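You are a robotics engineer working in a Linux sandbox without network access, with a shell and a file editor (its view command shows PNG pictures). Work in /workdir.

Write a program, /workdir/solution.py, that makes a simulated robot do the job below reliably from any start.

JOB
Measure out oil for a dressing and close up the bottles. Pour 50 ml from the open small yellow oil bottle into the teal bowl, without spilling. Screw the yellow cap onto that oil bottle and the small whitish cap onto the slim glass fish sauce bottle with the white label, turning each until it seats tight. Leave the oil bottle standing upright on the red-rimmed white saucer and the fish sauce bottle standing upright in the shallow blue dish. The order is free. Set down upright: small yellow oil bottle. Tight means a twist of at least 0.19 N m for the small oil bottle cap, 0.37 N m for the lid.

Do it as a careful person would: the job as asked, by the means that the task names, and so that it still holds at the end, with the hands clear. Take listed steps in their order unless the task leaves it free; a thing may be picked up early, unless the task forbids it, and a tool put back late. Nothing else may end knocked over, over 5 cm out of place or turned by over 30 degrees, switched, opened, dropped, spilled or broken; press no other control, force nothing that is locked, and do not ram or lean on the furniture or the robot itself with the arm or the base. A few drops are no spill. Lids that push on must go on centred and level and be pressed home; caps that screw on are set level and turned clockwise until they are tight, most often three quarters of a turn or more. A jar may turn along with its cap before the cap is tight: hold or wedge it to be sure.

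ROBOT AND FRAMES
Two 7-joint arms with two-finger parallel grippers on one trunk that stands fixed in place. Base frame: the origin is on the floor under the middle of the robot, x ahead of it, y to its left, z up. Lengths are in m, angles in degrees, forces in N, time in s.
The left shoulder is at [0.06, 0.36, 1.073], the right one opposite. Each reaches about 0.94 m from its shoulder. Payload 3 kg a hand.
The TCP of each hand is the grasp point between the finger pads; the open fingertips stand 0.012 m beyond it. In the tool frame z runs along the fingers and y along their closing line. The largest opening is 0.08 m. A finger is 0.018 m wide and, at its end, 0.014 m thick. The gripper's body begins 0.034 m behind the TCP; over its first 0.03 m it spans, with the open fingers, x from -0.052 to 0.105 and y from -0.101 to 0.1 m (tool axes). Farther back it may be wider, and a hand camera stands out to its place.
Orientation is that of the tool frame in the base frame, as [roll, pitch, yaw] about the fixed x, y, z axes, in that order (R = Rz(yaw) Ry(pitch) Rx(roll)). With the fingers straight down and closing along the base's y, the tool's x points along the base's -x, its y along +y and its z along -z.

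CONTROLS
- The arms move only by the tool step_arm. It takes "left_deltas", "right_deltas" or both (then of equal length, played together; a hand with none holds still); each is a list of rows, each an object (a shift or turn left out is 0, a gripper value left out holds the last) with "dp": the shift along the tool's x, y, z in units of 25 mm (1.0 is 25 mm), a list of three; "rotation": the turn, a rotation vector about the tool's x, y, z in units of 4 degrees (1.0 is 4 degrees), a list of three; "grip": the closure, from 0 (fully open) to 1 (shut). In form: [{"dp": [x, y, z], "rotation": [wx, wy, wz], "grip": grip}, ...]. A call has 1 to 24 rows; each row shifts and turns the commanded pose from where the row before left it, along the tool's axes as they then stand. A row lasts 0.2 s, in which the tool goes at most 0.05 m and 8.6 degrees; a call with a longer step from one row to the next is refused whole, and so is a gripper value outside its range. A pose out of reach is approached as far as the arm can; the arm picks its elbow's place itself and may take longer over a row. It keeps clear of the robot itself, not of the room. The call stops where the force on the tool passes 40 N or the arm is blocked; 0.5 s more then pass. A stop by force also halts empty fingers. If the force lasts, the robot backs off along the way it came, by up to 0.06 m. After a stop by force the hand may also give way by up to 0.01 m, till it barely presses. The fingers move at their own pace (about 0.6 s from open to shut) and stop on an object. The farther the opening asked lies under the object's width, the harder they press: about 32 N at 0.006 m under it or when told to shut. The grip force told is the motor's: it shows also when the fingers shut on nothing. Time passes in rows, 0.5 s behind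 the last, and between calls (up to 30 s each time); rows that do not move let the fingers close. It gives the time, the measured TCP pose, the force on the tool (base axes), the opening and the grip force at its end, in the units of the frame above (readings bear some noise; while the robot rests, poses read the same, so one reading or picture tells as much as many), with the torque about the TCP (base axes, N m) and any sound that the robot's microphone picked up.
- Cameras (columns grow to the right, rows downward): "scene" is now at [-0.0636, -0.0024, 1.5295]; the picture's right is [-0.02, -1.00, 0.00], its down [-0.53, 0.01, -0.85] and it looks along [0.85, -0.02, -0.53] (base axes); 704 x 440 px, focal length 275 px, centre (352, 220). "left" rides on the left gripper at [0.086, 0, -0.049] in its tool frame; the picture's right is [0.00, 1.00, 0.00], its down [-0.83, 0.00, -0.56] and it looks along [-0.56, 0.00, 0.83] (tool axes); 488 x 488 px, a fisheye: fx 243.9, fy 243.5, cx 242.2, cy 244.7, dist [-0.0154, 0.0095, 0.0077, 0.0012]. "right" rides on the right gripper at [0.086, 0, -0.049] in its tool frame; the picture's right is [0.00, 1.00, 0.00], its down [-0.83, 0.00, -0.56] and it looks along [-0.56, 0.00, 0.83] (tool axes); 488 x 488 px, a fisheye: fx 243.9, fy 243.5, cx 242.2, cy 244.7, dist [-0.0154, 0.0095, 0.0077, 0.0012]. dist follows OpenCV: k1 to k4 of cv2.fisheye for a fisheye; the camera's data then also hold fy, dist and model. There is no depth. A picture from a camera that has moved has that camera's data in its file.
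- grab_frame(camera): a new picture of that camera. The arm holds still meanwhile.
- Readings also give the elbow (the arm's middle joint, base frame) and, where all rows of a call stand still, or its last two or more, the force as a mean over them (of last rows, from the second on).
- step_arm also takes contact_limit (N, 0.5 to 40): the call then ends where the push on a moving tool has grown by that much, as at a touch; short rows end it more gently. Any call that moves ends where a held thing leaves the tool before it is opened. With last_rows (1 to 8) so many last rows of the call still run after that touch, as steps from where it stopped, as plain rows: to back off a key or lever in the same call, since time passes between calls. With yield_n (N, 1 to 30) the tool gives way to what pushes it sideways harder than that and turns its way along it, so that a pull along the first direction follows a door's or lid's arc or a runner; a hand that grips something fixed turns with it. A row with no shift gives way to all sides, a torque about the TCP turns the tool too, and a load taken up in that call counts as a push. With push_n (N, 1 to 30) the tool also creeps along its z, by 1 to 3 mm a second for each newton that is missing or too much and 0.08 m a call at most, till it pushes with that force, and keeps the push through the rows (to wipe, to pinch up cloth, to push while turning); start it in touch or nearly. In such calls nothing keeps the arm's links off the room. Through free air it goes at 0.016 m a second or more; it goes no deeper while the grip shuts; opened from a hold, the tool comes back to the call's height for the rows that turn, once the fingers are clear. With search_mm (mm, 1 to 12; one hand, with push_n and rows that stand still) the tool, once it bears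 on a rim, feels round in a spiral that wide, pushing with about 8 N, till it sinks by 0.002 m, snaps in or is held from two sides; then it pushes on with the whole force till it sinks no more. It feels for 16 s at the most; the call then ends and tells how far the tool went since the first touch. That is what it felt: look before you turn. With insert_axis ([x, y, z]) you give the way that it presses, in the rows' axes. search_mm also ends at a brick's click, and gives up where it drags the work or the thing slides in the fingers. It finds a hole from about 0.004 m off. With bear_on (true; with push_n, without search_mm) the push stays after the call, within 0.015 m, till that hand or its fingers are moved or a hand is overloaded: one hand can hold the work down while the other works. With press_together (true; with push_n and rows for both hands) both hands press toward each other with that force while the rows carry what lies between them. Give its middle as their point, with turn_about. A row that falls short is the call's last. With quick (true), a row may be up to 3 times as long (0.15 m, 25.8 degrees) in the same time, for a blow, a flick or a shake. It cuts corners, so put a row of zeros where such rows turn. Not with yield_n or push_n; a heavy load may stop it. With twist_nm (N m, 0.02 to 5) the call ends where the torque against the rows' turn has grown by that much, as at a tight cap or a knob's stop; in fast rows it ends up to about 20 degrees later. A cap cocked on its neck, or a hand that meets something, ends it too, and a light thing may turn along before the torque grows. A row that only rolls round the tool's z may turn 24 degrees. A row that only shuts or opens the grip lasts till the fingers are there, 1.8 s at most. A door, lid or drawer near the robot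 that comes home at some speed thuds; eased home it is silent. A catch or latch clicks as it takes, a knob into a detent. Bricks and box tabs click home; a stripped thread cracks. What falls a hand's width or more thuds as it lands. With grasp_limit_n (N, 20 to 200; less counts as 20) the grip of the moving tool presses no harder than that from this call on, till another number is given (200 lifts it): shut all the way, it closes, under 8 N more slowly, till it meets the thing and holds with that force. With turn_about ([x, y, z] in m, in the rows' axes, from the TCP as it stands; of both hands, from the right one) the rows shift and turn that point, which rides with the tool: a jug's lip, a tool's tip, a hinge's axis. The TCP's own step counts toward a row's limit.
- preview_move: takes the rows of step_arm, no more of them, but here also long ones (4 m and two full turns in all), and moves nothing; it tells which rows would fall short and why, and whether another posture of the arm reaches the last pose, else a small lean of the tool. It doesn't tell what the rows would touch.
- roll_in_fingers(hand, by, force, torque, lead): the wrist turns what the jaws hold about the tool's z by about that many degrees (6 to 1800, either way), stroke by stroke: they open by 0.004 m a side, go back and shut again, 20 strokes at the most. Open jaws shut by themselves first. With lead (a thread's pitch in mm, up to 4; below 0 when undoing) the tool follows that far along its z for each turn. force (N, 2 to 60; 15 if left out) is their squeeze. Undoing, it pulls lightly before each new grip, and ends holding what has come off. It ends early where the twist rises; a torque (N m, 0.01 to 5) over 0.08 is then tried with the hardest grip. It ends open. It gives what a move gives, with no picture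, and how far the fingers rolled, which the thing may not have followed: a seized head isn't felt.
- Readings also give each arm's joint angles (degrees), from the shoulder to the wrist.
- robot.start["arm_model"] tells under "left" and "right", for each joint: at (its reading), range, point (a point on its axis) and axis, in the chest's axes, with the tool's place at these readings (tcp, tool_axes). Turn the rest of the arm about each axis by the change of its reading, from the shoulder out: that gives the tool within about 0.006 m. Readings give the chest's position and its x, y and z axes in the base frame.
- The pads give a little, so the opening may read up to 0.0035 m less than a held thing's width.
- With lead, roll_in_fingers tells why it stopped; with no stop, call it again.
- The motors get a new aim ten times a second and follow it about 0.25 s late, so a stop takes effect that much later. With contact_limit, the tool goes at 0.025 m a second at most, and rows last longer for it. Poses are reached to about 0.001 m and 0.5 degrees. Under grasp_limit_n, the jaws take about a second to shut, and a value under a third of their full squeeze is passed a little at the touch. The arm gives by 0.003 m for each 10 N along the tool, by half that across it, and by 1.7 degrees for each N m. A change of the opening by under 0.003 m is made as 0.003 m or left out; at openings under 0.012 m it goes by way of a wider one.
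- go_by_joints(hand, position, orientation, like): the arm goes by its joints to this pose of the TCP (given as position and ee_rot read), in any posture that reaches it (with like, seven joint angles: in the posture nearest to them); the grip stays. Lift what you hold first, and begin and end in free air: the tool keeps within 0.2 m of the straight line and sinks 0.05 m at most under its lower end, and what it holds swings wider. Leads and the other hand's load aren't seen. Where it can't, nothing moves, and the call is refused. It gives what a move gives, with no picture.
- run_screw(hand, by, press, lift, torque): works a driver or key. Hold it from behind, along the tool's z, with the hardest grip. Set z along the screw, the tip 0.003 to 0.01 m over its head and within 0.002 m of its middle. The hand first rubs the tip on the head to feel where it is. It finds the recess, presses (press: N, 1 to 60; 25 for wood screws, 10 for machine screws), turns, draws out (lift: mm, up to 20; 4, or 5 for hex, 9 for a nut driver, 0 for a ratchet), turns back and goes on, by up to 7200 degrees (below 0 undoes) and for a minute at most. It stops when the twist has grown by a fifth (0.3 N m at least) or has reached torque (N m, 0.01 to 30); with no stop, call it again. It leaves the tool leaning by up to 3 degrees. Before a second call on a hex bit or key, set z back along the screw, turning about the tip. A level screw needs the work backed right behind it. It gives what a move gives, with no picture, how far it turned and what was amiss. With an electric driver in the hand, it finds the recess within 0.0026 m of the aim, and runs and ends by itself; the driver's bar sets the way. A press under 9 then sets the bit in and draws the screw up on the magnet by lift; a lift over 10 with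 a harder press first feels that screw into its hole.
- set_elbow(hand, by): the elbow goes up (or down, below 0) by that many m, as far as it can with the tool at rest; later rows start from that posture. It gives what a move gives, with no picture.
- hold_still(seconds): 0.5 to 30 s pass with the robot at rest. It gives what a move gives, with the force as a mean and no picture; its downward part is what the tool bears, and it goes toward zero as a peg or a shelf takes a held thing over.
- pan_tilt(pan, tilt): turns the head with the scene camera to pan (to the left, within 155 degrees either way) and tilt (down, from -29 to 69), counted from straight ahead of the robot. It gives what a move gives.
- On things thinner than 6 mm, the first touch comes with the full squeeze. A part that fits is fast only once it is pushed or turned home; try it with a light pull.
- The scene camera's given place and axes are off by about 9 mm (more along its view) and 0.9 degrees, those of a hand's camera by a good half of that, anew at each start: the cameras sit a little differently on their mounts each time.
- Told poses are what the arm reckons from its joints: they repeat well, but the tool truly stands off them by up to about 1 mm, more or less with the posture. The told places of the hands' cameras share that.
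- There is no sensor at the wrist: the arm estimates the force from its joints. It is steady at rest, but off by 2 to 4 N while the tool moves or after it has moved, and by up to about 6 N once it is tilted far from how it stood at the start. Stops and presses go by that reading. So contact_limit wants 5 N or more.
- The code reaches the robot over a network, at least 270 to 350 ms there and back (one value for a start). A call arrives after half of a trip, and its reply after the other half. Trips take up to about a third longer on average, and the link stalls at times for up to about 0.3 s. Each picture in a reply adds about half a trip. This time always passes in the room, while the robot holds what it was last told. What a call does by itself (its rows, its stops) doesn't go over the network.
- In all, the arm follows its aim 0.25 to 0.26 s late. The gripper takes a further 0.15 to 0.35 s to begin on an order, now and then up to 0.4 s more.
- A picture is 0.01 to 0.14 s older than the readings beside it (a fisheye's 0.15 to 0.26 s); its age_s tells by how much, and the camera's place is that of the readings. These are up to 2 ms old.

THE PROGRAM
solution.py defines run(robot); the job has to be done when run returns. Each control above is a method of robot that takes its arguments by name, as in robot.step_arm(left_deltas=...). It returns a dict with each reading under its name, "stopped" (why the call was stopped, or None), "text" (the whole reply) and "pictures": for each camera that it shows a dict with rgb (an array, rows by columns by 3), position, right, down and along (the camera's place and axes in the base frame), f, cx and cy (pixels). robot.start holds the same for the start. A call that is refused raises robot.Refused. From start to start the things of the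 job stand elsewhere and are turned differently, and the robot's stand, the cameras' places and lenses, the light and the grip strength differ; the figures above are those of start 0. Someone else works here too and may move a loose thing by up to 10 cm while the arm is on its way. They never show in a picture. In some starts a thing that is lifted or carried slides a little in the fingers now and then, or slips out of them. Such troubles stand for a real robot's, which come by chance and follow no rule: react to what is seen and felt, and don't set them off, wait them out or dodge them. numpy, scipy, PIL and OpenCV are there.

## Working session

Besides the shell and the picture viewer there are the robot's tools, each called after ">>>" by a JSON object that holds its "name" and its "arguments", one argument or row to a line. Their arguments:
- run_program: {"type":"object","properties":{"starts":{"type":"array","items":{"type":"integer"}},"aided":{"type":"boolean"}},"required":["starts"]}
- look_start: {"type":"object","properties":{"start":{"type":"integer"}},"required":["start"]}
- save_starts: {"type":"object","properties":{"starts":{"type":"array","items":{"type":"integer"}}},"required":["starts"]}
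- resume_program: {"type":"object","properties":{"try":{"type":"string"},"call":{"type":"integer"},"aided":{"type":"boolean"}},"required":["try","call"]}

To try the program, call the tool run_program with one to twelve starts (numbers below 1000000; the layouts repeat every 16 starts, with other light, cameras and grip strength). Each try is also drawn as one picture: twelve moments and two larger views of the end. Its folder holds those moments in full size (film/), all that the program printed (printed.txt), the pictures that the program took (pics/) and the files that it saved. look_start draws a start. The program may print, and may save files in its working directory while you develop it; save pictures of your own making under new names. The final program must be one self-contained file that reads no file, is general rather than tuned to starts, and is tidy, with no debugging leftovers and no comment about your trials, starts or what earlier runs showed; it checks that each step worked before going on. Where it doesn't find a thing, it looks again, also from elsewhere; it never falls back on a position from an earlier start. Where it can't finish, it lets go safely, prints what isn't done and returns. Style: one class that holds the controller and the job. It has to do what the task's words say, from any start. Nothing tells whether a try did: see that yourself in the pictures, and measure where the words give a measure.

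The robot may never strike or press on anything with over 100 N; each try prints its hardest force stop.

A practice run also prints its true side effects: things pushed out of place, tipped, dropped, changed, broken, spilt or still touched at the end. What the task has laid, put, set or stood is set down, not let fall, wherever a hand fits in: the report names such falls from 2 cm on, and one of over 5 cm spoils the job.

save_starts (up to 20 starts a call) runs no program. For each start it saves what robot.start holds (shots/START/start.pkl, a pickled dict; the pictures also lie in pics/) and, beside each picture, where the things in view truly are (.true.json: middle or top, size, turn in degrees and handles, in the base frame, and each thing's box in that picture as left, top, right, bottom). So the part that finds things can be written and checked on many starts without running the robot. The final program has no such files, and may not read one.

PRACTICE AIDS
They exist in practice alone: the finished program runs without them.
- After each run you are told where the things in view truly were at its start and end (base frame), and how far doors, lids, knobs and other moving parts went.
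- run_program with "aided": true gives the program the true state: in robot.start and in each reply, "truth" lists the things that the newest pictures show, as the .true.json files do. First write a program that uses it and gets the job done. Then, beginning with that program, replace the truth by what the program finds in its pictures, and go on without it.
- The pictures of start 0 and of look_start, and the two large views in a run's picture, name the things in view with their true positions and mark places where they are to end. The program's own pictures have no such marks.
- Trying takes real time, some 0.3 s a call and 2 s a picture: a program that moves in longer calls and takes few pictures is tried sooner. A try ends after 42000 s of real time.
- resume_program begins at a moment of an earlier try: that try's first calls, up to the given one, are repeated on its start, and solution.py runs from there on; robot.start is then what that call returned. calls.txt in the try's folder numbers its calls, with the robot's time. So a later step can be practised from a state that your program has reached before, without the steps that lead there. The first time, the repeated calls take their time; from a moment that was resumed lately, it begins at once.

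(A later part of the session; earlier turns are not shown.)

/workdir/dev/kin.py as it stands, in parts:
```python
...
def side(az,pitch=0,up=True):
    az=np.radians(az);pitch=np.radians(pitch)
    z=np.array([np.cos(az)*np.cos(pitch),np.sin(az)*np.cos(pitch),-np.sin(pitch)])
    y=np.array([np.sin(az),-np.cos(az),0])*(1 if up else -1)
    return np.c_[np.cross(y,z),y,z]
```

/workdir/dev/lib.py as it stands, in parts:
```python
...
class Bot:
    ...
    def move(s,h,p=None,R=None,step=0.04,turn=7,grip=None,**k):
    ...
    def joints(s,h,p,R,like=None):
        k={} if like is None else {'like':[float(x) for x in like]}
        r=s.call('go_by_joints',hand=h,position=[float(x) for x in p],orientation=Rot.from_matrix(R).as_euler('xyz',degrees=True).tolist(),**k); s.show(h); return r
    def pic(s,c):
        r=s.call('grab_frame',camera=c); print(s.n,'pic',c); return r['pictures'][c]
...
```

```bash
cd /workdir; cat src/b_fit.py src/c_find.py; cat dev/common.py dev/t7.py
```

```text
def flanks(profile, foot, axis, eye, heights):
    """Points and outward normals on the two side outlines of a turned shape as seen from eye."""
    radius = np.interp(heights, *profile)
    slope = (np.interp(heights + 0.001, *profile) - np.interp(heights - 0.001, *profile)) / 0.002
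    rise = (eye - foot) @ axis
    out = eye - foot - rise * axis
    far = np.linalg.norm(out)
    cos = np.clip((radius + slope * (rise - heights)) / far, -0.98, 0.98)[:, None]
    across = np.sqrt(1 - cos ** 2) * np.cross(axis, out / far)
    radial = np.vstack([cos * out / far + across, cos * out / far - across])
    heights, radius, slope = (np.tile(a, 2)[:, None] for a in (heights, radius, slope))
    return foot + heights * axis + radius * radial, unit(radial - slope * axis)


def ring(centre, radius, angles):
    """Points and outward normals on a level circle, at angles in degrees."""
    radial = np.column_stack([np.cos(np.radians(angles)), np.sin(np.radians(angles)), 0 * angles])
    return centre + radius * radial, radial


def fit_outline(pic, layer, outline, start, reach, floor):
    """Fits outline(x) -> (points, normals) to the places where a layer drops off outward.

    Edges are sought within the given reaches in pixels, one after the other; a drop below floor
    is no edge. Returns x and the share of the outline that lies on an edge.
    """
    start = np.asarray(start, float)
    x, share = start, 0.0
    for pixels in reach:
        points, normals = outline(x)
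        at = project(pic, points)
        way = unit(project(pic, points + 0.0003 * normals) - at)
        steps = np.arange(-pixels - 1.5, pixels + 1.6, 0.25)
        values = sample(layer, at[:, None] + steps[:, None] * way[:, None])
        drop = values[:, :-12] - values[:, 12:]
        steps = steps[6:-6]
        peak = np.argmax(drop * (1 - 0.3 * (steps / pixels) ** 2), 1)
        height = drop[np.arange(len(peak)), peak]
        weight = np.clip(drop - 0.6 * height[:, None], 1e-9, None) * (abs(steps - steps[peak, None]) <= 2)
        edge = at + way * ((weight @ steps) / weight.sum(1))[:, None]
        seen = height > floor
        if seen.sum() < 2 * len(x) + 2:
            return x, 0.0

        def misfit(v):
            off = ((project(pic, outline(v)[0]) - edge) * way).sum(1)
            return np.r_[off[seen], (v - start) * 5]

        result = least_squares(misfit, x, loss="cauchy", f_scale=max(0.6, pixels / 5), x_scale=0.001)
        x, share = result.x, np.sum(abs(result.fun[:seen.sum()]) < 1.5) / len(seen)
    return x, share
def ramp(value, low, high):
    return np.clip((value - low) / (high - low), 0, 1)


def with_layers(pic):
    """Adds to a picture one image per colour of interest, and where it shows the room at all."""
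    rgb = cv2.GaussianBlur(pic["rgb"].astype(np.float32), (0, 0), 0.7) + 4
    rows, cols = np.indices(rgb.shape[:2])
    shown = (cols > 3) & (cols < cols.max() - 3) & (rows > 3) & (rows < rows.max() - 3)
    if "dist" in pic:
        shown &= np.hypot(cols - pic["cx"], rows - pic["cy"]) < 262
        shown &= rows < 425 - 0.0011 * (cols - pic["cx"]) ** 2
    plain = shown & (rgb.min(2) > 0.62 * rgb.max(2)) & (rgb.min(2) > 60) & (rgb.max(2) < 240)
    if plain.sum() > 2000:
        cast = np.median(rgb[plain] / rgb[plain].mean(1, keepdims=True), 0)
        rgb /= (cast / [1.04, 1.0, 0.96]).astype(np.float32)
    r, g, b = np.moveaxis(rgb, 2, 0)
    yellow = (np.minimum(r, g) - b) / np.maximum(r, g)
    red = (r - g) / r
    light = np.log(rgb.min(2))
    around = cv2.medianBlur(np.clip(rgb.min(2), 1, 255).astype(np.uint8), 61).astype(np.float32)
    pale = ramp(light - np.log(around), 0.02, 0.3) * ramp(rgb.min(2) / rgb.max(2), 0.6, 0.75)
    brown = ramp(red, 0.13, 0.3) * ramp((g - b) / r, 0.02, 0.1) * ramp(yellow, 0.5, 0.35)
    rim = cv2.morphologyEx(red, cv2.MORPH_TOPHAT, np.ones((7, 7), np.uint8))
    layers = dict(
        yellow=yellow, red=red, light=light, pale=pale, dark=-np.log(r),
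        oil=ramp(yellow, 0.25, 0.5),
        teal=ramp((g - r) / g, 0.12, 0.4) * ramp((b - g) / g, 0.25, 0.1) * ramp(b / g, 0.55, 0.75),
        blue=ramp((b - r) / b, 0.15, 0.45) * ramp((b - g) / b, 0.08, 0.22),
        rim=ramp(cv2.dilate(rim, np.ones((3, 3), np.uint8)), 0.04, 0.2),
        body=np.maximum(pale, brown),
        shown=shown.astype(np.float32))
    return dict(pic, **layers)


def pattern(name):
    """What marks a thing: (layer, weight, points as [sideways, away from the viewer, up])."""
    radius, height = RADIUS[name], HEIGHT[name]

    def disc(r, z, count=12):
        return ring(z * UP, r, np.arange(count) * 360 / count + 10)[0]

    def upright(sideways, heights):
        return np.array([[s, 0, z] for s in sideways for z in heights])

    if name in ("bowl", "dish"):
        layer = "teal" if name == "bowl" else "blue"
        inside = np.vstack([disc(radius - 0.007, height), disc(0.03, height, 6)])
        outside = np.vstack([disc(radius + 0.009, height)[:6], disc(radius + 0.009, 0.5 * height)[[6, 11]]])
        return [(layer, 1, inside), (layer, -1, outside)]
    if name == "saucer":
        return [("rim", 1, disc(radius - 0.001, height, 20)),
                ("rim", -0.5, disc(radius - 0.022, height)), ("rim", -0.5, disc(radius + 0.022, height))]
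    if name == "oil":
        inside = np.vstack([upright([-0.025, 0.025], [0.01, 0.05, 0.1, 0.15]), upright([0], [0.2, 0.238]),
                            [[0, -0.022, 0], [0, -0.024, 0.003]]])
        outside = np.vstack([upright([-0.046, 0.046], [0.03, 0.09, 0.15]), upright([-0.028, 0.028], [0.235]),
                             [[0, -0.046, 0], [0, 0.02, 0.256]]])
        return [("oil", 1, inside), ("oil", -1, outside)]
    if name == "sauce":
        heights = [0.008, 0.02, 0.032, 0.044, 0.056]
        return [("body", 0.75, upright([-0.012, 0, 0.012], heights)),
                ("body", -0.75, upright([-0.031, 0.031], heights)),
                ("body", 0.15, np.array([[0, -0.013, 0.004]])), ("body", -0.15, np.array([[0, -0.031, 0]])),
                ("pale", 0.3, disc(0.012, 0.15, 8)[4:]), ("pale", -0.3, upright([-0.024, 0.024], [0.14, 0.155]))]
    layer = "oil" if name == "oil cap" else "pale"
    inside = np.vstack([disc(0.55 * radius, height, 6), upright([-0.5 * radius, 0.5 * radius], [0.003])])
    outside = np.vstack([disc(radius + 0.009, height)[:6], disc(radius + 0.009, 0)[6:]])
    return [(layer, 1, inside), (layer, -1.5, outside)]


def likeness(pic, name, feet):
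    """How well a thing standing at each of these places matches a picture, and whether it is in view."""
    away = unit((feet - pic["position"]) * [1, 1, 0])
    axes = np.stack([np.cross(away, UP), away, np.broadcast_to(UP, away.shape)], 1)
    score, shown = 0, []
    for layer, weight, points in pattern(name):
        pixels = project(pic, feet[:, None] + points @ axes)
        seen = sample(pic["shown"], pixels)
        score = score + weight * (sample(pic[layer], pixels) * seen).sum(1) / np.maximum(seen.sum(1), 1)
        shown.append(seen)
    in_view = np.hstack(shown).mean(1) > 0.7
    return score * in_view, in_view


def find_edge(pics, behind):
    """The worktop's front edge, before the given places: its inward direction and its distance."""
    middle = np.mean(behind, 0)
    offsets, sideways = np.arange(-0.42, 0, 0.003), np.linspace(-0.3, 0.3, 41)

    def strength(heading):
        line = middle + offsets[:, None, None] * towards(heading) + sideways[:, None] * towards(heading + 90)
        rows = []
        for pic in pics:
            pixels = project(pic, line)
            seen = sample(pic["shown"], pixels) > 0.9
            colour = np.stack([sample(pic["light"], pixels), 3 * sample(pic["yellow"], pixels)])
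            step = (np.roll(colour, 1, 1) - np.roll(colour, -1, 1)) * (np.roll(seen, 1, 0) & np.roll(seen, -1, 0))
            rows.append(np.linalg.norm(np.clip(step, -0.3, 0.3).mean(2), axis=0))
        total = np.mean([cv2.dilate(row[:, None], np.ones((3, 1)))[:, 0] for row in rows], 0)
        total[[0, 1, -2, -1]] = 0
        return total * (offsets < np.min((behind - middle) @ towards(heading)) - 0.02)

    heading = max(heading_of(middle) + np.arange(-45, 46), key=lambda h: np.sort(strength(h))[-12:].sum())
    profile = strength(heading)
    last = np.flatnonzero(profile > 0.45 * profile.max())[-1]
    return towards(heading), float(middle @ towards(heading) + offsets[last] - 0.006)
import sys,glob,json,pickle,re,numpy as np,cv2
np.set_printoptions(precision=4,suppress=True,linewidth=200)
src=''.join(open(f).read()+'\n\n' for f in sorted(glob.glob('/workdir/src/[a-z]_*.py')))
exec(compile(src,'/tmp/all_src.py','exec')); open('/tmp/all_src.py','w').write(src)
from cam import loadpic,save
def shot(s):
    d=pickle.load(open(f'/workdir/shots/{s}/start.pkl','rb'))
    T={}
    for c in ('scene','left','right'):
        for t in json.load(open(f'/workdir/shots/{s}/pics/000_{c}.true.json'))['things']: T[t['name']]=t
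    return d,T
def grid_show(ims,cols,f='/tmp/m.png'):
    H=max(i.shape[0] for i in ims);W=max(i.shape[1] for i in ims)
    out=np.zeros(((len(ims)+cols-1)//cols*H,cols*W,3),np.uint8)
    for k,i in enumerate(ims):
        if i.ndim==2: i=np.dstack([i]*3)
        out[k//cols*H:k//cols*H+i.shape[0],k%cols*W:k%cols*W+i.shape[1]]=i
    cv2.imwrite(f,out[:,:,::-1])
from common import *
import time
TN={'oil':'small oil bottle','sauce':'fish sauce bottle','oil cap':'small oil bottle cap','sauce cap':'lid','bowl':'cheese bowl','saucer':'saucer','dish':'shallow dish'}
def area(x0,x1,y0,y1,st):
    xx,yy=np.meshgrid(np.arange(x0,x1,st),np.arange(y0,y1,st),indexing='ij'); return np.stack([xx,yy,xx*0+COUNTER],-1).reshape(-1,3)
ims=[]
for s in map(int,sys.argv[1:]):
    d,T=shot(s); t0=time.time()
    pics=[with_layers(placed(d['pictures'][h],camera_offset(d['pictures'][h],0.08)[0])) for h in HANDS]
    scene=with_layers(placed(d['pictures']['scene']))
    G=area(0.3,1.1,-0.7,1.15,0.008); F={}; line=f'{s}'
    for n in ('bowl','oil','dish','saucer','oil cap','sauce','sauce cap'):
        if n=='saucer':
            inward,dist=find_edge(pics,np.array([F[k] for k in ('bowl','oil','dish')])); line+=' edge %.0f %.3f'%(heading_of(inward),dist)
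            G=area(0.3,1.1,-0.7,1.15,0.005); dep=G@inward-dist; G=G[(dep>0.012)&(dep<0.47)]
        L=[likeness(p,n,G) for p in pics]; sc=sum(l[0] for l in L)/np.maximum(sum(l[1]*1. for l in L),1.3)
        i=sc.argmax(); F[n]=G[i]; far=np.linalg.norm(G-G[i],axis=1)>0.05
        e=gap(G[i],T[TN[n]]['centre'])*1000 if TN[n] in T else -1
        line+=f' | {n} {e:.0f} {sc[i]:.2f}/{sc[far].max():.2f}'
    print(line,'%.1fs'%(time.time()-t0))
    pickle.dump((F,inward,dist),open(f'/tmp/found{s}.pkl','wb'))
    side=np.cross(UP,inward); c=F['bowl']@side
    dd,ll=np.meshgrid(np.arange(0.62,-0.1,-0.003),np.arange(c+1.0,c-0.55,-0.003),indexing='ij')
    X=(dd+dist)[...,None]*inward+ll[...,None]*side+COUNTER*UP
    uv=project(pics[0],X).astype(np.float32); im=cv2.remap(pics[0]['rgb'],uv[...,0],uv[...,1],cv2.INTER_CUBIC)
    im[int(0.62/0.003),::4]=(0,255,0); im[int((0.62-0.335)/0.003),::4]=(0,255,0)
    for n,p in F.items(): cv2.circle(im,(int((c+1.0-p@side)/0.003),int((0.62-(p@inward-dist))/0.003)),int(RADIUS[n]/0.003),(255,0,255),1)
    cv2.putText(im,str(s),(3,14),0,0.5,(0,255,0),1); ims.append(im)
grid_show(ims[:16],4)
```

```bash
cd /workdir; cat dev/kin.py dev/lib.py dev/vol.py; cat solution.py
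```

```text
import numpy as np, pickle
from scipy.spatial.transform import Rotation as Rot
class Arm:
    def __init__(s, model, chest):
        s.at=np.array(model['at']); s.rng=np.array(model['range']); s.pt=np.array(model['point'])+chest
        s.ax=np.array(model['axis']); s.ax/=np.linalg.norm(s.ax,axis=1)[:,None]
        s.tcp=np.array(model['tcp'])+chest; s.R0=Rot.from_matrix(np.array(model['tool_axes']).T).as_matrix()
    def fk(s,q):
        R=np.eye(3); t=np.zeros(3); P=[];A=[]
        for i in range(7):
            P.append(R@s.pt[i]+t); A.append(R@s.ax[i])
            a=s.ax[i]; th=np.radians(q[i]-s.at[i]); K=np.array([[0,-a[2],a[1]],[a[2],0,-a[0]],[-a[1],a[0],0]])
            Ri=np.eye(3)+np.sin(th)*K+(1-np.cos(th))*K@K
            t=t+R@(s.pt[i]-Ri@s.pt[i]); R=R@Ri
        return R@s.tcp+t, R@s.R0, np.array(P), np.array(A)
    def ik(s,p,R,q0,it=60,margin=3,center=0.0):
        q=np.array(q0,float)
        for k in range(it):
            pp,RR,P,A=s.fk(q)
            e=np.r_[p-pp,0.3*Rot.from_matrix(R@RR.T).as_rotvec()]
            if np.linalg.norm(e)<2e-4 and (center==0 or k>25): return q,True
            J=np.vstack([np.cross(A,pp-P).T,0.3*A.T])
            Jp=J.T@np.linalg.inv(J@J.T+1e-4*np.eye(6))
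            dq=Jp@e
            if center:
                u=(q-s.rng.mean(1))/(np.diff(s.rng)[:,0]/2)
                dq+=(np.eye(7)-Jp@J)@(-center*u**5)*(k<25)
            m=np.abs(dq).max()
            if m>0.3: dq*=0.3/m
            q=np.clip(q+np.degrees(dq),s.rng[:,0]+margin,s.rng[:,1]-margin)
        return q,False
def load(s=0):
    d=pickle.load(open(f'/workdir/shots/{s}/start.pkl','rb'))
    return {h:Arm(d['arm_model'][h],np.array(d['chest position'])) for h in ('left','right')},d
def side(az,pitch=0,up=True):
    az=np.radians(az);pitch=np.radians(pitch)
    z=np.array([np.cos(az)*np.cos(pitch),np.sin(az)*np.cos(pitch),-np.sin(pitch)])
    y=np.array([np.sin(az),-np.cos(az),0])*(1 if up else -1)
    return np.c_[np.cross(y,z),y,z]
import warnings; warnings.simplefilter('ignore')
import numpy as np, pickle, json, time, cv2
from scipy.spatial.transform import Rotation as Rot
from kin import Arm, side
np.set_printoptions(precision=4,suppress=True,linewidth=200)
def rv(v): return Rot.from_rotvec(np.radians(v)).as_matrix()
def down(az=0,lean=0):
    return side(az,90-lean,False)
CAM=np.array([0.086,0,-0.049])
class Bot:
    def __init__(s,robot):
        s.r=robot; s.s=dict(robot.start); s.n=0
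    def call(s,name,quiet=False,**k):
        t0=time.time(); r=getattr(s.r,name)(**k); s.n+=1
        s.s.update({a:b for a,b in r.items()})
        if not quiet and 't' in r:
            extra=[l for l in r['text'].split('\n') if not l.startswith(('left_','right_','chest','head','t:')) and 'joints allow' not in l]
            print(s.n,name,'t',r['t'],'wall %.1f'%(time.time()-t0),r['stopped'],extra)
        return r
    def pose(s,h): return np.array(s.s[h+'_position']),Rot.from_euler('xyz',s.s[h+'_ee_rot'],degrees=True).as_matrix()
    def show(s,h):
        print('  ',h,*[s.s[h+'_'+k] for k in ('position','ee_rot','force','torque','gripper_width','finger_force','joint angles')])
    def rows(s,h,p,R,step=0.04,turn=7,start=None):
        p0,R0=start or s.pose(h); w=Rot.from_matrix(R0.T@R).as_rotvec(degrees=True)
        n=max(1,int(np.ceil(max(np.linalg.norm(p-p0)/step,np.linalg.norm(w)/turn))))
        return [{'dp':((R0@rv(w*i/n)).T@(p-p0)/n/0.025).tolist(),'rotation':(w/n/4).tolist()} for i in range(n)]
    def move(s,h,p=None,R=None,step=0.04,turn=7,grip=None,**k):
        p0,R0=s.pose(h); p=p0 if p is None else np.array(p,float); R=R0 if R is None else R
        rows=s.rows(h,p,R,step,turn)
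        if grip is not None: rows[0]['grip']=grip
        for i in range(0,len(rows),24):
            r=s.call('step_arm',**{h+'_deltas':rows[i:i+24]},**k)
            if r['stopped']: break
        s.show(h)
        return r
    def grip(s,h,g,**k):
        r=s.call('step_arm',**{h+'_deltas':[{'grip':g}]},**k); s.show(h); return r
    def joints(s,h,p,R,like=None):
        k={} if like is None else {'like':[float(x) for x in like]}
        r=s.call('go_by_joints',hand=h,position=[float(x) for x in p],orientation=Rot.from_matrix(R).as_euler('xyz',degrees=True).tolist(),**k); s.show(h); return r
    def pic(s,c):
        r=s.call('grab_frame',camera=c); print(s.n,'pic',c); return r['pictures'][c]
    def look(s,h,target,az,lean,dist):
        R=down(az,lean); c=np.array(target)-dist*R@np.array([-0.56,0,0.83])
        s.move(h,c-R@CAM,R); return s.pic(h)
import numpy as np
H=np.arange(0.002,0.246,0.0005)+0.00025
RAD=np.interp(H,[0,0.17,0.22,0.246],[0.0335,0.0335,0.012,0.012])
def kept(tilt):
    t=np.radians(tilt); x=np.clip((0.012-(0.246-H)/np.tan(t))/RAD,-1,1)
    return (RAD**2*(np.arccos(x)-x*np.sqrt(1-x*x))).sum()*0.0005*1e6
def upright(h): return (np.pi*RAD[H<h]**2).sum()*0.0005*1e6
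if __name__=='__main__':
    for t in range(50,92,3): print(t,round(kept(t)),end='; ')
    print([ (h,round(upright(h))) for h in (0.1,0.12,0.14,0.15,0.17)])
import sys
sys.path.insert(0,'/workdir/dev')
from lib import *
def run(robot):
    b=Bot(robot); print(time.strftime('%X'))
    T={t['name']:np.array(t['centre']) for t in robot.start['truth']}
    oil=T['small oil bottle']
    case={0.787:4,0.817:6,0.603:7,0.665:12}[round(float(oil[0]),3)]
    if case in (4,6):
        h,o='right','left'; cap=T['lid']; bot=T['fish sauce bottle']; top=1.088; az=0; tq=0.5
        if case==4: az=70
    else:
        h,o='left','right'; cap=T['small oil bottle cap']; bot=oil; top=1.166; az=-80; tq=0.3
    R=down(az)
    b.move(h,[cap[0],cap[1],1.26],R)
    b.move(h,[cap[0],cap[1],0.97],R); b.pic(h)
    b.move(h,[cap[0],cap[1],0.934],R,step=0.01); b.pic(h)
    b.grip(h,1.0); b.pic(h)
    b.move(h,[cap[0],cap[1],top+0.05],R); b.pic(h)
    R=down(30 if h=='right' else 20)
    b.move(h,[bot[0],bot[1],top+0.035],R); b.pic(h)
    b.call('hold_still',seconds=0.5); b.show(h)
    b.move(h,[bot[0],bot[1],top-0.005],R,step=0.004,contact_limit=6); b.pic(h)
    if case in (4,7):
        for k in range(3):
            r=b.call('roll_in_fingers',hand=h,by=540,force=15,torque=tq,lead=3); b.show(h); b.pic(h)
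    else:
        for k in range(3):
            r=b.call('step_arm',**{h+'_deltas':[{'rotation':[0,0,3]}]*5},push_n=8,twist_nm=tq); b.show(h)
        b.pic(h)
        for k in range(2):
            r=b.call('roll_in_fingers',hand=h,by=540,force=25,torque=tq); b.show(h); b.pic(h)
    b.grip(h,0.0)
    b.move(h,b.pose(h)[0]+[0,0,0.03]); b.pic(h); print(time.strftime('%X'))
```

```bash
cd /workdir; ls runs/004_start0/pics runs/005_start0/pics | grep png | tr '\n' ' '; cat runs/005_start0/calls.txt | cut -c1-150; cat dev/t6.py; cat dev/cam.py dev/mont.py
```

```text
000_left.png 000_right.png 000_scene.png 004_left.png 006_right.png 009_right.png 010_left.png 014_right.png 017_right.png 020_right.png 027_right.png 030_right.png 032_right.png 035_right.png 037_right.png 040_right.png 042_right.png 045_right.png 047_right.png 050_right.png 052_right.png 055_right.png 057_right.png 060_right.png 069_right.png 071_right.png 020_left.png 022_right.png 033_right.png 035_right.png 038_right.png 040_right.png 043_right.png 045_right.png 047_right.png 050_right.png 051_left.png 054_right.png 056_right.png 059_right.png 061_right.png 064_right.png 066_right.png 067_left.png 070_right.png 072_right.png 078_left.png 081_left.png 084_right.png 086_right.png 1 3.3 s go_by_joints
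2 6.0 s step_arm
3 6.3 s grab_frame
4 9.3 s step_arm
5 9.7 s grab_frame
6 13.0 s step_arm
7 13.3 s grab_frame
8 13.9 s grab_frame
9 16.4 s step_arm
10 18.2 s hold_still
11 18.6 s grab_frame
12 20.4 s step_arm
13 22.2 s hold_still
14 23.5 s hold_still
15 23.8 s grab_frame
16 26.6 s step_arm
17 26.9 s grab_frame
18 28.7 s step_arm
19 30.9 s step_arm
20 33.1 s step_arm
21 35.2 s step_arm
22 38.2 s step_arm
23 40.0 s step_arm
24 41.6 s step_arm
25 42.0 s grab_frame
26 45.0 s hold_still
27 45.3 s grab_frame
28 46.7 s step_arm
29 47.0 s grab_frame
30 50.0 s hold_still
31 50.4 s grab_frame
32 51.8 s step_arm
33 52.1 s grab_frame
34 55.1 s hold_still
35 55.4 s grab_frame
36 56.6 s step_arm
37 57.0 s grab_frame
38 60.0 s hold_still
39 60.3 s grab_frame
40 60.8 s grab_frame
41 62.2 s step_arm
42 62.5 s grab_frame
43 65.5 s hold_still
44 65.8 s grab_frame
45 67.2 s step_arm
46 67.6 s grab_frame
47 70.6 s hold_still
48 70.9 s grab_frame
49 72.3 s step_arm
50 72.6 s grab_frame
51 75.6 s hold_still
52 76.0 s grab_frame
53 76.4 s grab_frame
54 77.8 s step_arm
55 78.2 s grab_frame
56 81.2 s hold_still
57 81.5 s grab_frame
58 84.9 s step_arm
59 87.9 s step_arm
60 91.5 s step_arm
61 91.9 s grab_frame
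62 93.3 s step_arm
63 95.1 s step_arm
64 95.4 s grab_frame
65 98.1 s step_arm
66 98.5 s grab_frame
67 101.2 s step_arm
68 101.6 s grab_frame
from common import *
d,T=shot(0)
off=camera_offset(d['pictures']['right'],0.08)[0]
p=placed(loadpic('../runs/004_start0/pics/009_right.png'),off)
P=np.array([0.782, 0.1425, 1.0183]); R=side_axes(-60)
print(R.T@(p['position']-P))
ims=[]
for y in (0.0,):
    xx,zz=np.meshgrid(np.arange(0.16,-0.11,-0.0004),np.arange(-0.33,0.05,0.0004),indexing='ij')
    X=P+np.stack([xx,xx*0+y,zz],-1)@R.T
    uv=project(p,X).astype(np.float32); im=cv2.remap(p['rgb'],uv[...,0],uv[...,1],cv2.INTER_CUBIC)
    for x in np.arange(-0.1,0.16,0.02):
        v=int((0.16-x)/0.0004); im[v,::6]=(0,0,255); cv2.putText(im,'%d'%round(x*100),(0,v),0,0.4,(0,0,255),1)
    for z in np.arange(-0.32,0.05,0.02):
        u=int((z+0.33)/0.0004); im[::6,u]=(0,0,255); cv2.putText(im,'%d'%round(z*100),(u,10),0,0.35,(0,0,255),1)
    ims.append(im)
ims.append(cv2.resize(cv2.imread('../runs/004_start0/film/02_18s.png')[:,:,::-1],None,fx=1,fy=1))
save(ims)
import numpy as np, json, cv2
def loadpic(f):
    d=json.load(open(f[:-4]+'.json')); d={k:(np.array(v) if isinstance(v,list) else v) for k,v in d.items()}
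    d['rgb']=cv2.imread(f)[:,:,::-1].copy(); return d
def project(p,X):
    v=np.asarray(X)-p['position']; x,y,z=v@p['right'],v@p['down'],v@p['along']
    if 'dist' not in p: return np.stack([p['cx']+p['f']*x/z,p['cy']+p['f']*y/z],-1)
    r=np.hypot(x,y)+1e-12; th=np.arctan2(r,z); k=p['dist']; t2=th*th
    d=th*(1+t2*(k[0]+t2*(k[1]+t2*(k[2]+t2*k[3]))))/r
    return np.stack([p['cx']+p['f']*x*d,p['cy']+p['fy']*y*d],-1)
def sample(p,X,interp=cv2.INTER_CUBIC):
    uv=project(p,X).astype(np.float32); return cv2.remap(p['rgb'],uv[...,0],uv[...,1],interp)
def elevation(p,foot,h0=-0.03,h1=0.27,w=0.06,res=0.00033):
    foot=np.array(foot); d=foot-p['position']; d[2]=0; d/=np.linalg.norm(d); side=np.array([d[1],-d[0],0])
    hh,ss=np.meshgrid(np.arange(h1,h0,-res),np.arange(-w,w,res),indexing='ij')
    im=sample(p,foot+hh[...,None]*[0,0,1]+ss[...,None]*side).copy()
    for h in np.arange(np.ceil(h0*100),h1*100):
        y=int((h1-h/100)/res); cv2.line(im,(0,y),(10,y),(0,0,255),1); cv2.putText(im,str(int(h)),(12,y+4),0,0.35,(0,0,255),1)
    for x in np.arange(np.ceil(-w*100),w*100):
        u=int((x/100+w)/res); cv2.line(im,(u,0),(u,10),(0,0,255),1)
    return im
def save(ims,f='/tmp/m.png'):
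    H=max(i.shape[0] for i in ims)
    cv2.imwrite(f,np.hstack([np.pad(i,((0,H-i.shape[0]),(0,0),(0,0))) for i in ims])[:,:,::-1])
import sys,cv2,numpy as np
# mont.py cols scale files...
cols=int(sys.argv[1]); sc=float(sys.argv[2]); ims=[]
for f in sys.argv[3:]:
    crop=None
    if '@' in f: f,c=f.split('@'); crop=list(map(int,c.split(',')))
    im=cv2.imread(f)
    if crop: im=im[crop[1]:crop[3],crop[0]:crop[2]]
    im=cv2.resize(im,None,fx=sc,fy=sc,interpolation=cv2.INTER_CUBIC if sc>1 else cv2.INTER_AREA)
    cv2.putText(im,f.split('/')[-1][:-4],(3,12),0,0.4,(0,255,255),1); ims.append(im)
H=max(i.shape[0] for i in ims);W=max(i.shape[1] for i in ims)
rows=(len(ims)+cols-1)//cols
out=np.zeros((rows*H,cols*W,3),np.uint8)
for k,i in enumerate(ims): out[k//cols*H:k//cols*H+i.shape[0],k%cols*W:k%cols*W+i.shape[1]]=i
cv2.imwrite('/tmp/m.png',out)
```

```bash
cd /workdir; python dev/mont.py 3 1 runs/004_start0/pics/004_left.png runs/004_start0/pics/010_left.png runs/005_start0/pics/051_left.png runs/005_start0/pics/067_left.png runs/005_start0/pics/078_left.png runs/005_start0/pics/081_left.png; cat runs/005_start0/printed.txt | cut -c1-260 | head -70
```

```text
1 hold_still t 23.5 None []
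2 pic left
3 step_arm t 26.6 None []
   right [0.7484, -0.0247, 1.091] [179.8, 14.9, -159.9] [0.4, 1.5, -1.3] [-0.14, 0.09, 0.06] 0.0799 0.1 [22.4, 31.7, 5.2, 74.9, -4.9, 58.7, 8.4]
4 pic right
tilt 0
5 step_arm t 28.7 None []
   left [0.7996, 0.1185, 1.04] [-178.8, -89.9, -51.6] [4.6, 2.4, -6.3] [-0.13, -0.27, -0.55] 0.0587 29.6 [-3.1, 32.7, 17.6, 98.6, 124.4, 48.3, 32.1]
tilt 20
6 step_arm t 30.9 None []
   left [0.7991, 0.1241, 1.0477] [-145.2, -70.1, -84.6] [3.2, 2.8, -5.7] [-0.13, 0.11, -0.3] 0.0587 29.1 [2.5, 29.1, 14.6, 96.2, 110.1, 30.9, 37.4]
tilt 40
7 step_arm t 33.1 None []
   left [0.7996, 0.1245, 1.0416] [-144.7, -50.1, -85.2] [2.8, 2.0, -5.3] [-0.13, 0.23, -0.3] 0.0589 30.0 [10.4, 29.0, 10.1, 95.1, 85.7, 16.9, 51.8]
tilt 55
8 step_arm t 35.2 None []
   left [0.7995, 0.1152, 1.0301] [-144.6, -35.1, -85.1] [1.6, 2.0, -5.0] [-0.15, 0.31, -0.12] 0.0589 29.5 [22.3, 30.1, -1.3, 96.5, 59.5, 11.6, 73.3]
tilt 65
9 step_arm t 38.2 None []
   left [0.799, 0.1275, 1.0169] [-145.5, -24.8, -85.0] [2.4, 1.5, -5.4] [-0.19, 0.26, -0.23] 0.0589 29.5 [31.3, 31.1, -13.3, 98.0, 44.3, 13.5, 85.4]
tilt 70
10 step_arm t 40.0 None []
   left [0.7981, 0.133, 1.0116] [-145.1, -20.2, -85.1] [1.4, 0.9, -5.4] [-0.11, 0.07, -0.04] 0.0589 30.3 [35.2, 31.8, -18.2, 98.6, 38.9, 13.7, 89.3]
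tilt 73
11 step_arm t 41.6 None []
   left [0.7987, 0.1344, 1.007] [-144.9, -16.8, -84.8] [0.5, 0.0, -4.8] [-0.13, 0.13, -0.09] 0.0589 29.8 [38.9, 33.0, -22.7, 98.7, 34.8, 13.9, 93.2]
12 pic right
13 hold_still t 45.0 None []
14 pic right
tilt 75
15 step_arm t 46.7 None []
   left [0.7982, 0.136, 1.0036] [-144.8, -15.1, -85.2] [1.6, 0.9, -5.6] [0.1, 0.24, -0.01] 0.0589 29.5 [40.0, 33.5, -24.0, 98.8, 33.4, 14.1, 93.7]
16 pic right
17 hold_still t 50.0 None []
18 pic right
tilt 76
19 step_arm t 51.8 None []
   left [0.7979, 0.1369, 1.0015] [-145.2, -13.7, -85.1] [1.9, 1.6, -6.0] [0.21, 0.21, -0.07] 0.0589 29.7 [41.3, 34.0, -25.8, 98.6, 31.8, 15.1, 95.1]
20 pic right
21 hold_still t 55.1 None []
22 pic right
tilt 77
23 step_arm t 56.6 None []
   left [0.7981, 0.1371, 1.0009] [-144.7, -13.1, -84.8] [2.4, 0.0, -5.7] [0.22, 0.26, -0.18] 0.0589 29.3 [42.1, 34.3, -26.7, 98.8, 31.2, 14.5, 96.0]
24 pic right
25 hold_still t 60.0 None []
26 pic right
27 pic left
tilt 78
28 step_arm t 62.2 None []
   left [0.7981, 0.1377, 0.9987] [-145.1, -12.1, -85.1] [0.9, 0.7, -5.4] [0.01, 0.17, -0.04] 0.0589 29.6 [42.6, 34.6, -27.4, 98.6, 30.3, 15.3, 96.2]
29 pic right
30 hold_still t 65.5 None []
31 pic right
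tilt 79
32 step_arm t 67.2 None []
   left [0.798, 0.1384, 0.9972] [-145.0, -11.0, -85.1] [1.3, 1.3, -5.5] [-0.1, 0.1, -0.15] 0.0589 29.8 [43.5, 35.0, -28.5, 98.6, 29.4, 15.4, 97.0]
33 pic right
34 hold_still t 70.6 None []
35 pic right
tilt 80
36 step_arm t 72.3 None []
   left [0.7978, 0.1383, 0.9963] [-145.0, -10.3, -85.0] [0.3, 1.1, -5.3] [-0.1, 0.04, -0.22] 0.0589 29.4 [44.2, 35.3, -29.4, 98.6, 28.7, 15.6, 97.7]
37 pic right
38 hold_still t 75.6 None []
39 pic right
40 pic left
tilt 81
41 step_arm t 77.8 None []
   left [0.798, 0.1386, 0.9946] [-144.9, -8.9, -85.1] [0.7, -0.9, -6.4] [0.07, -0.05, -0.02] 0.0589 30.0 [45.4, 35.9, -30.9, 98.4, 27.4, 16.0, 98.6]
```

View /tmp/m.png

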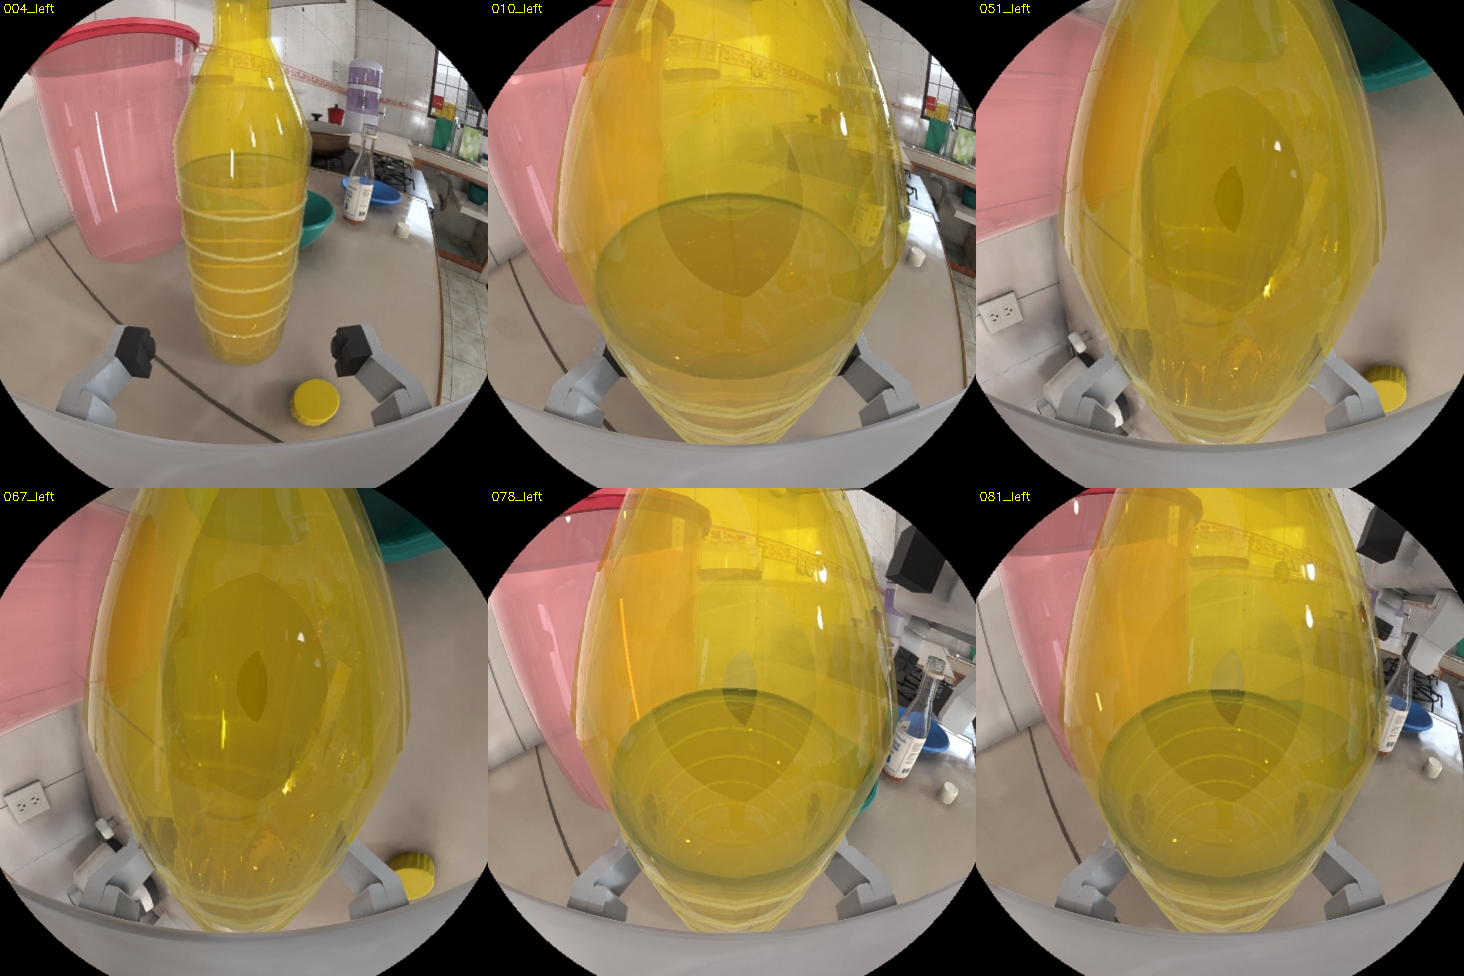

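```bash
cd /workdir; cat > solution.py <<'EOF'
import sys,os
sys.path.insert(0,'/workdir/dev')
from lib import *
def run(robot):
    so=sys.stdout; sys.stdout=open('log.txt','w',buffering=1); t0=time.time()
    b=Bot(robot)
    T={t['name']:np.array(t['centre']) for t in robot.start['truth']}
    oil=T['small oil bottle']; R=side(-60); f=R[:,2]; foot=np.array([oil[0],oil[1],0.92])
    def at(back,h): return foot-back*f+[0,0,h]
    b.joints('left',at(0.1,0.3),R,like=[2,33,6,101,116,62,39])
    for back,h in ((0.08,0.15),(0.08,0.10),(0.04,0.14),(0.04,0.10),(0.004,0.10)):
        b.move('left',at(back,h),R); b.pic('left')
    b.move('left',at(0.08,0.1),R)
    sys.stdout=so; print('wall',round(time.time()-t0),oil)
EOF
```

```text
(no output)
```

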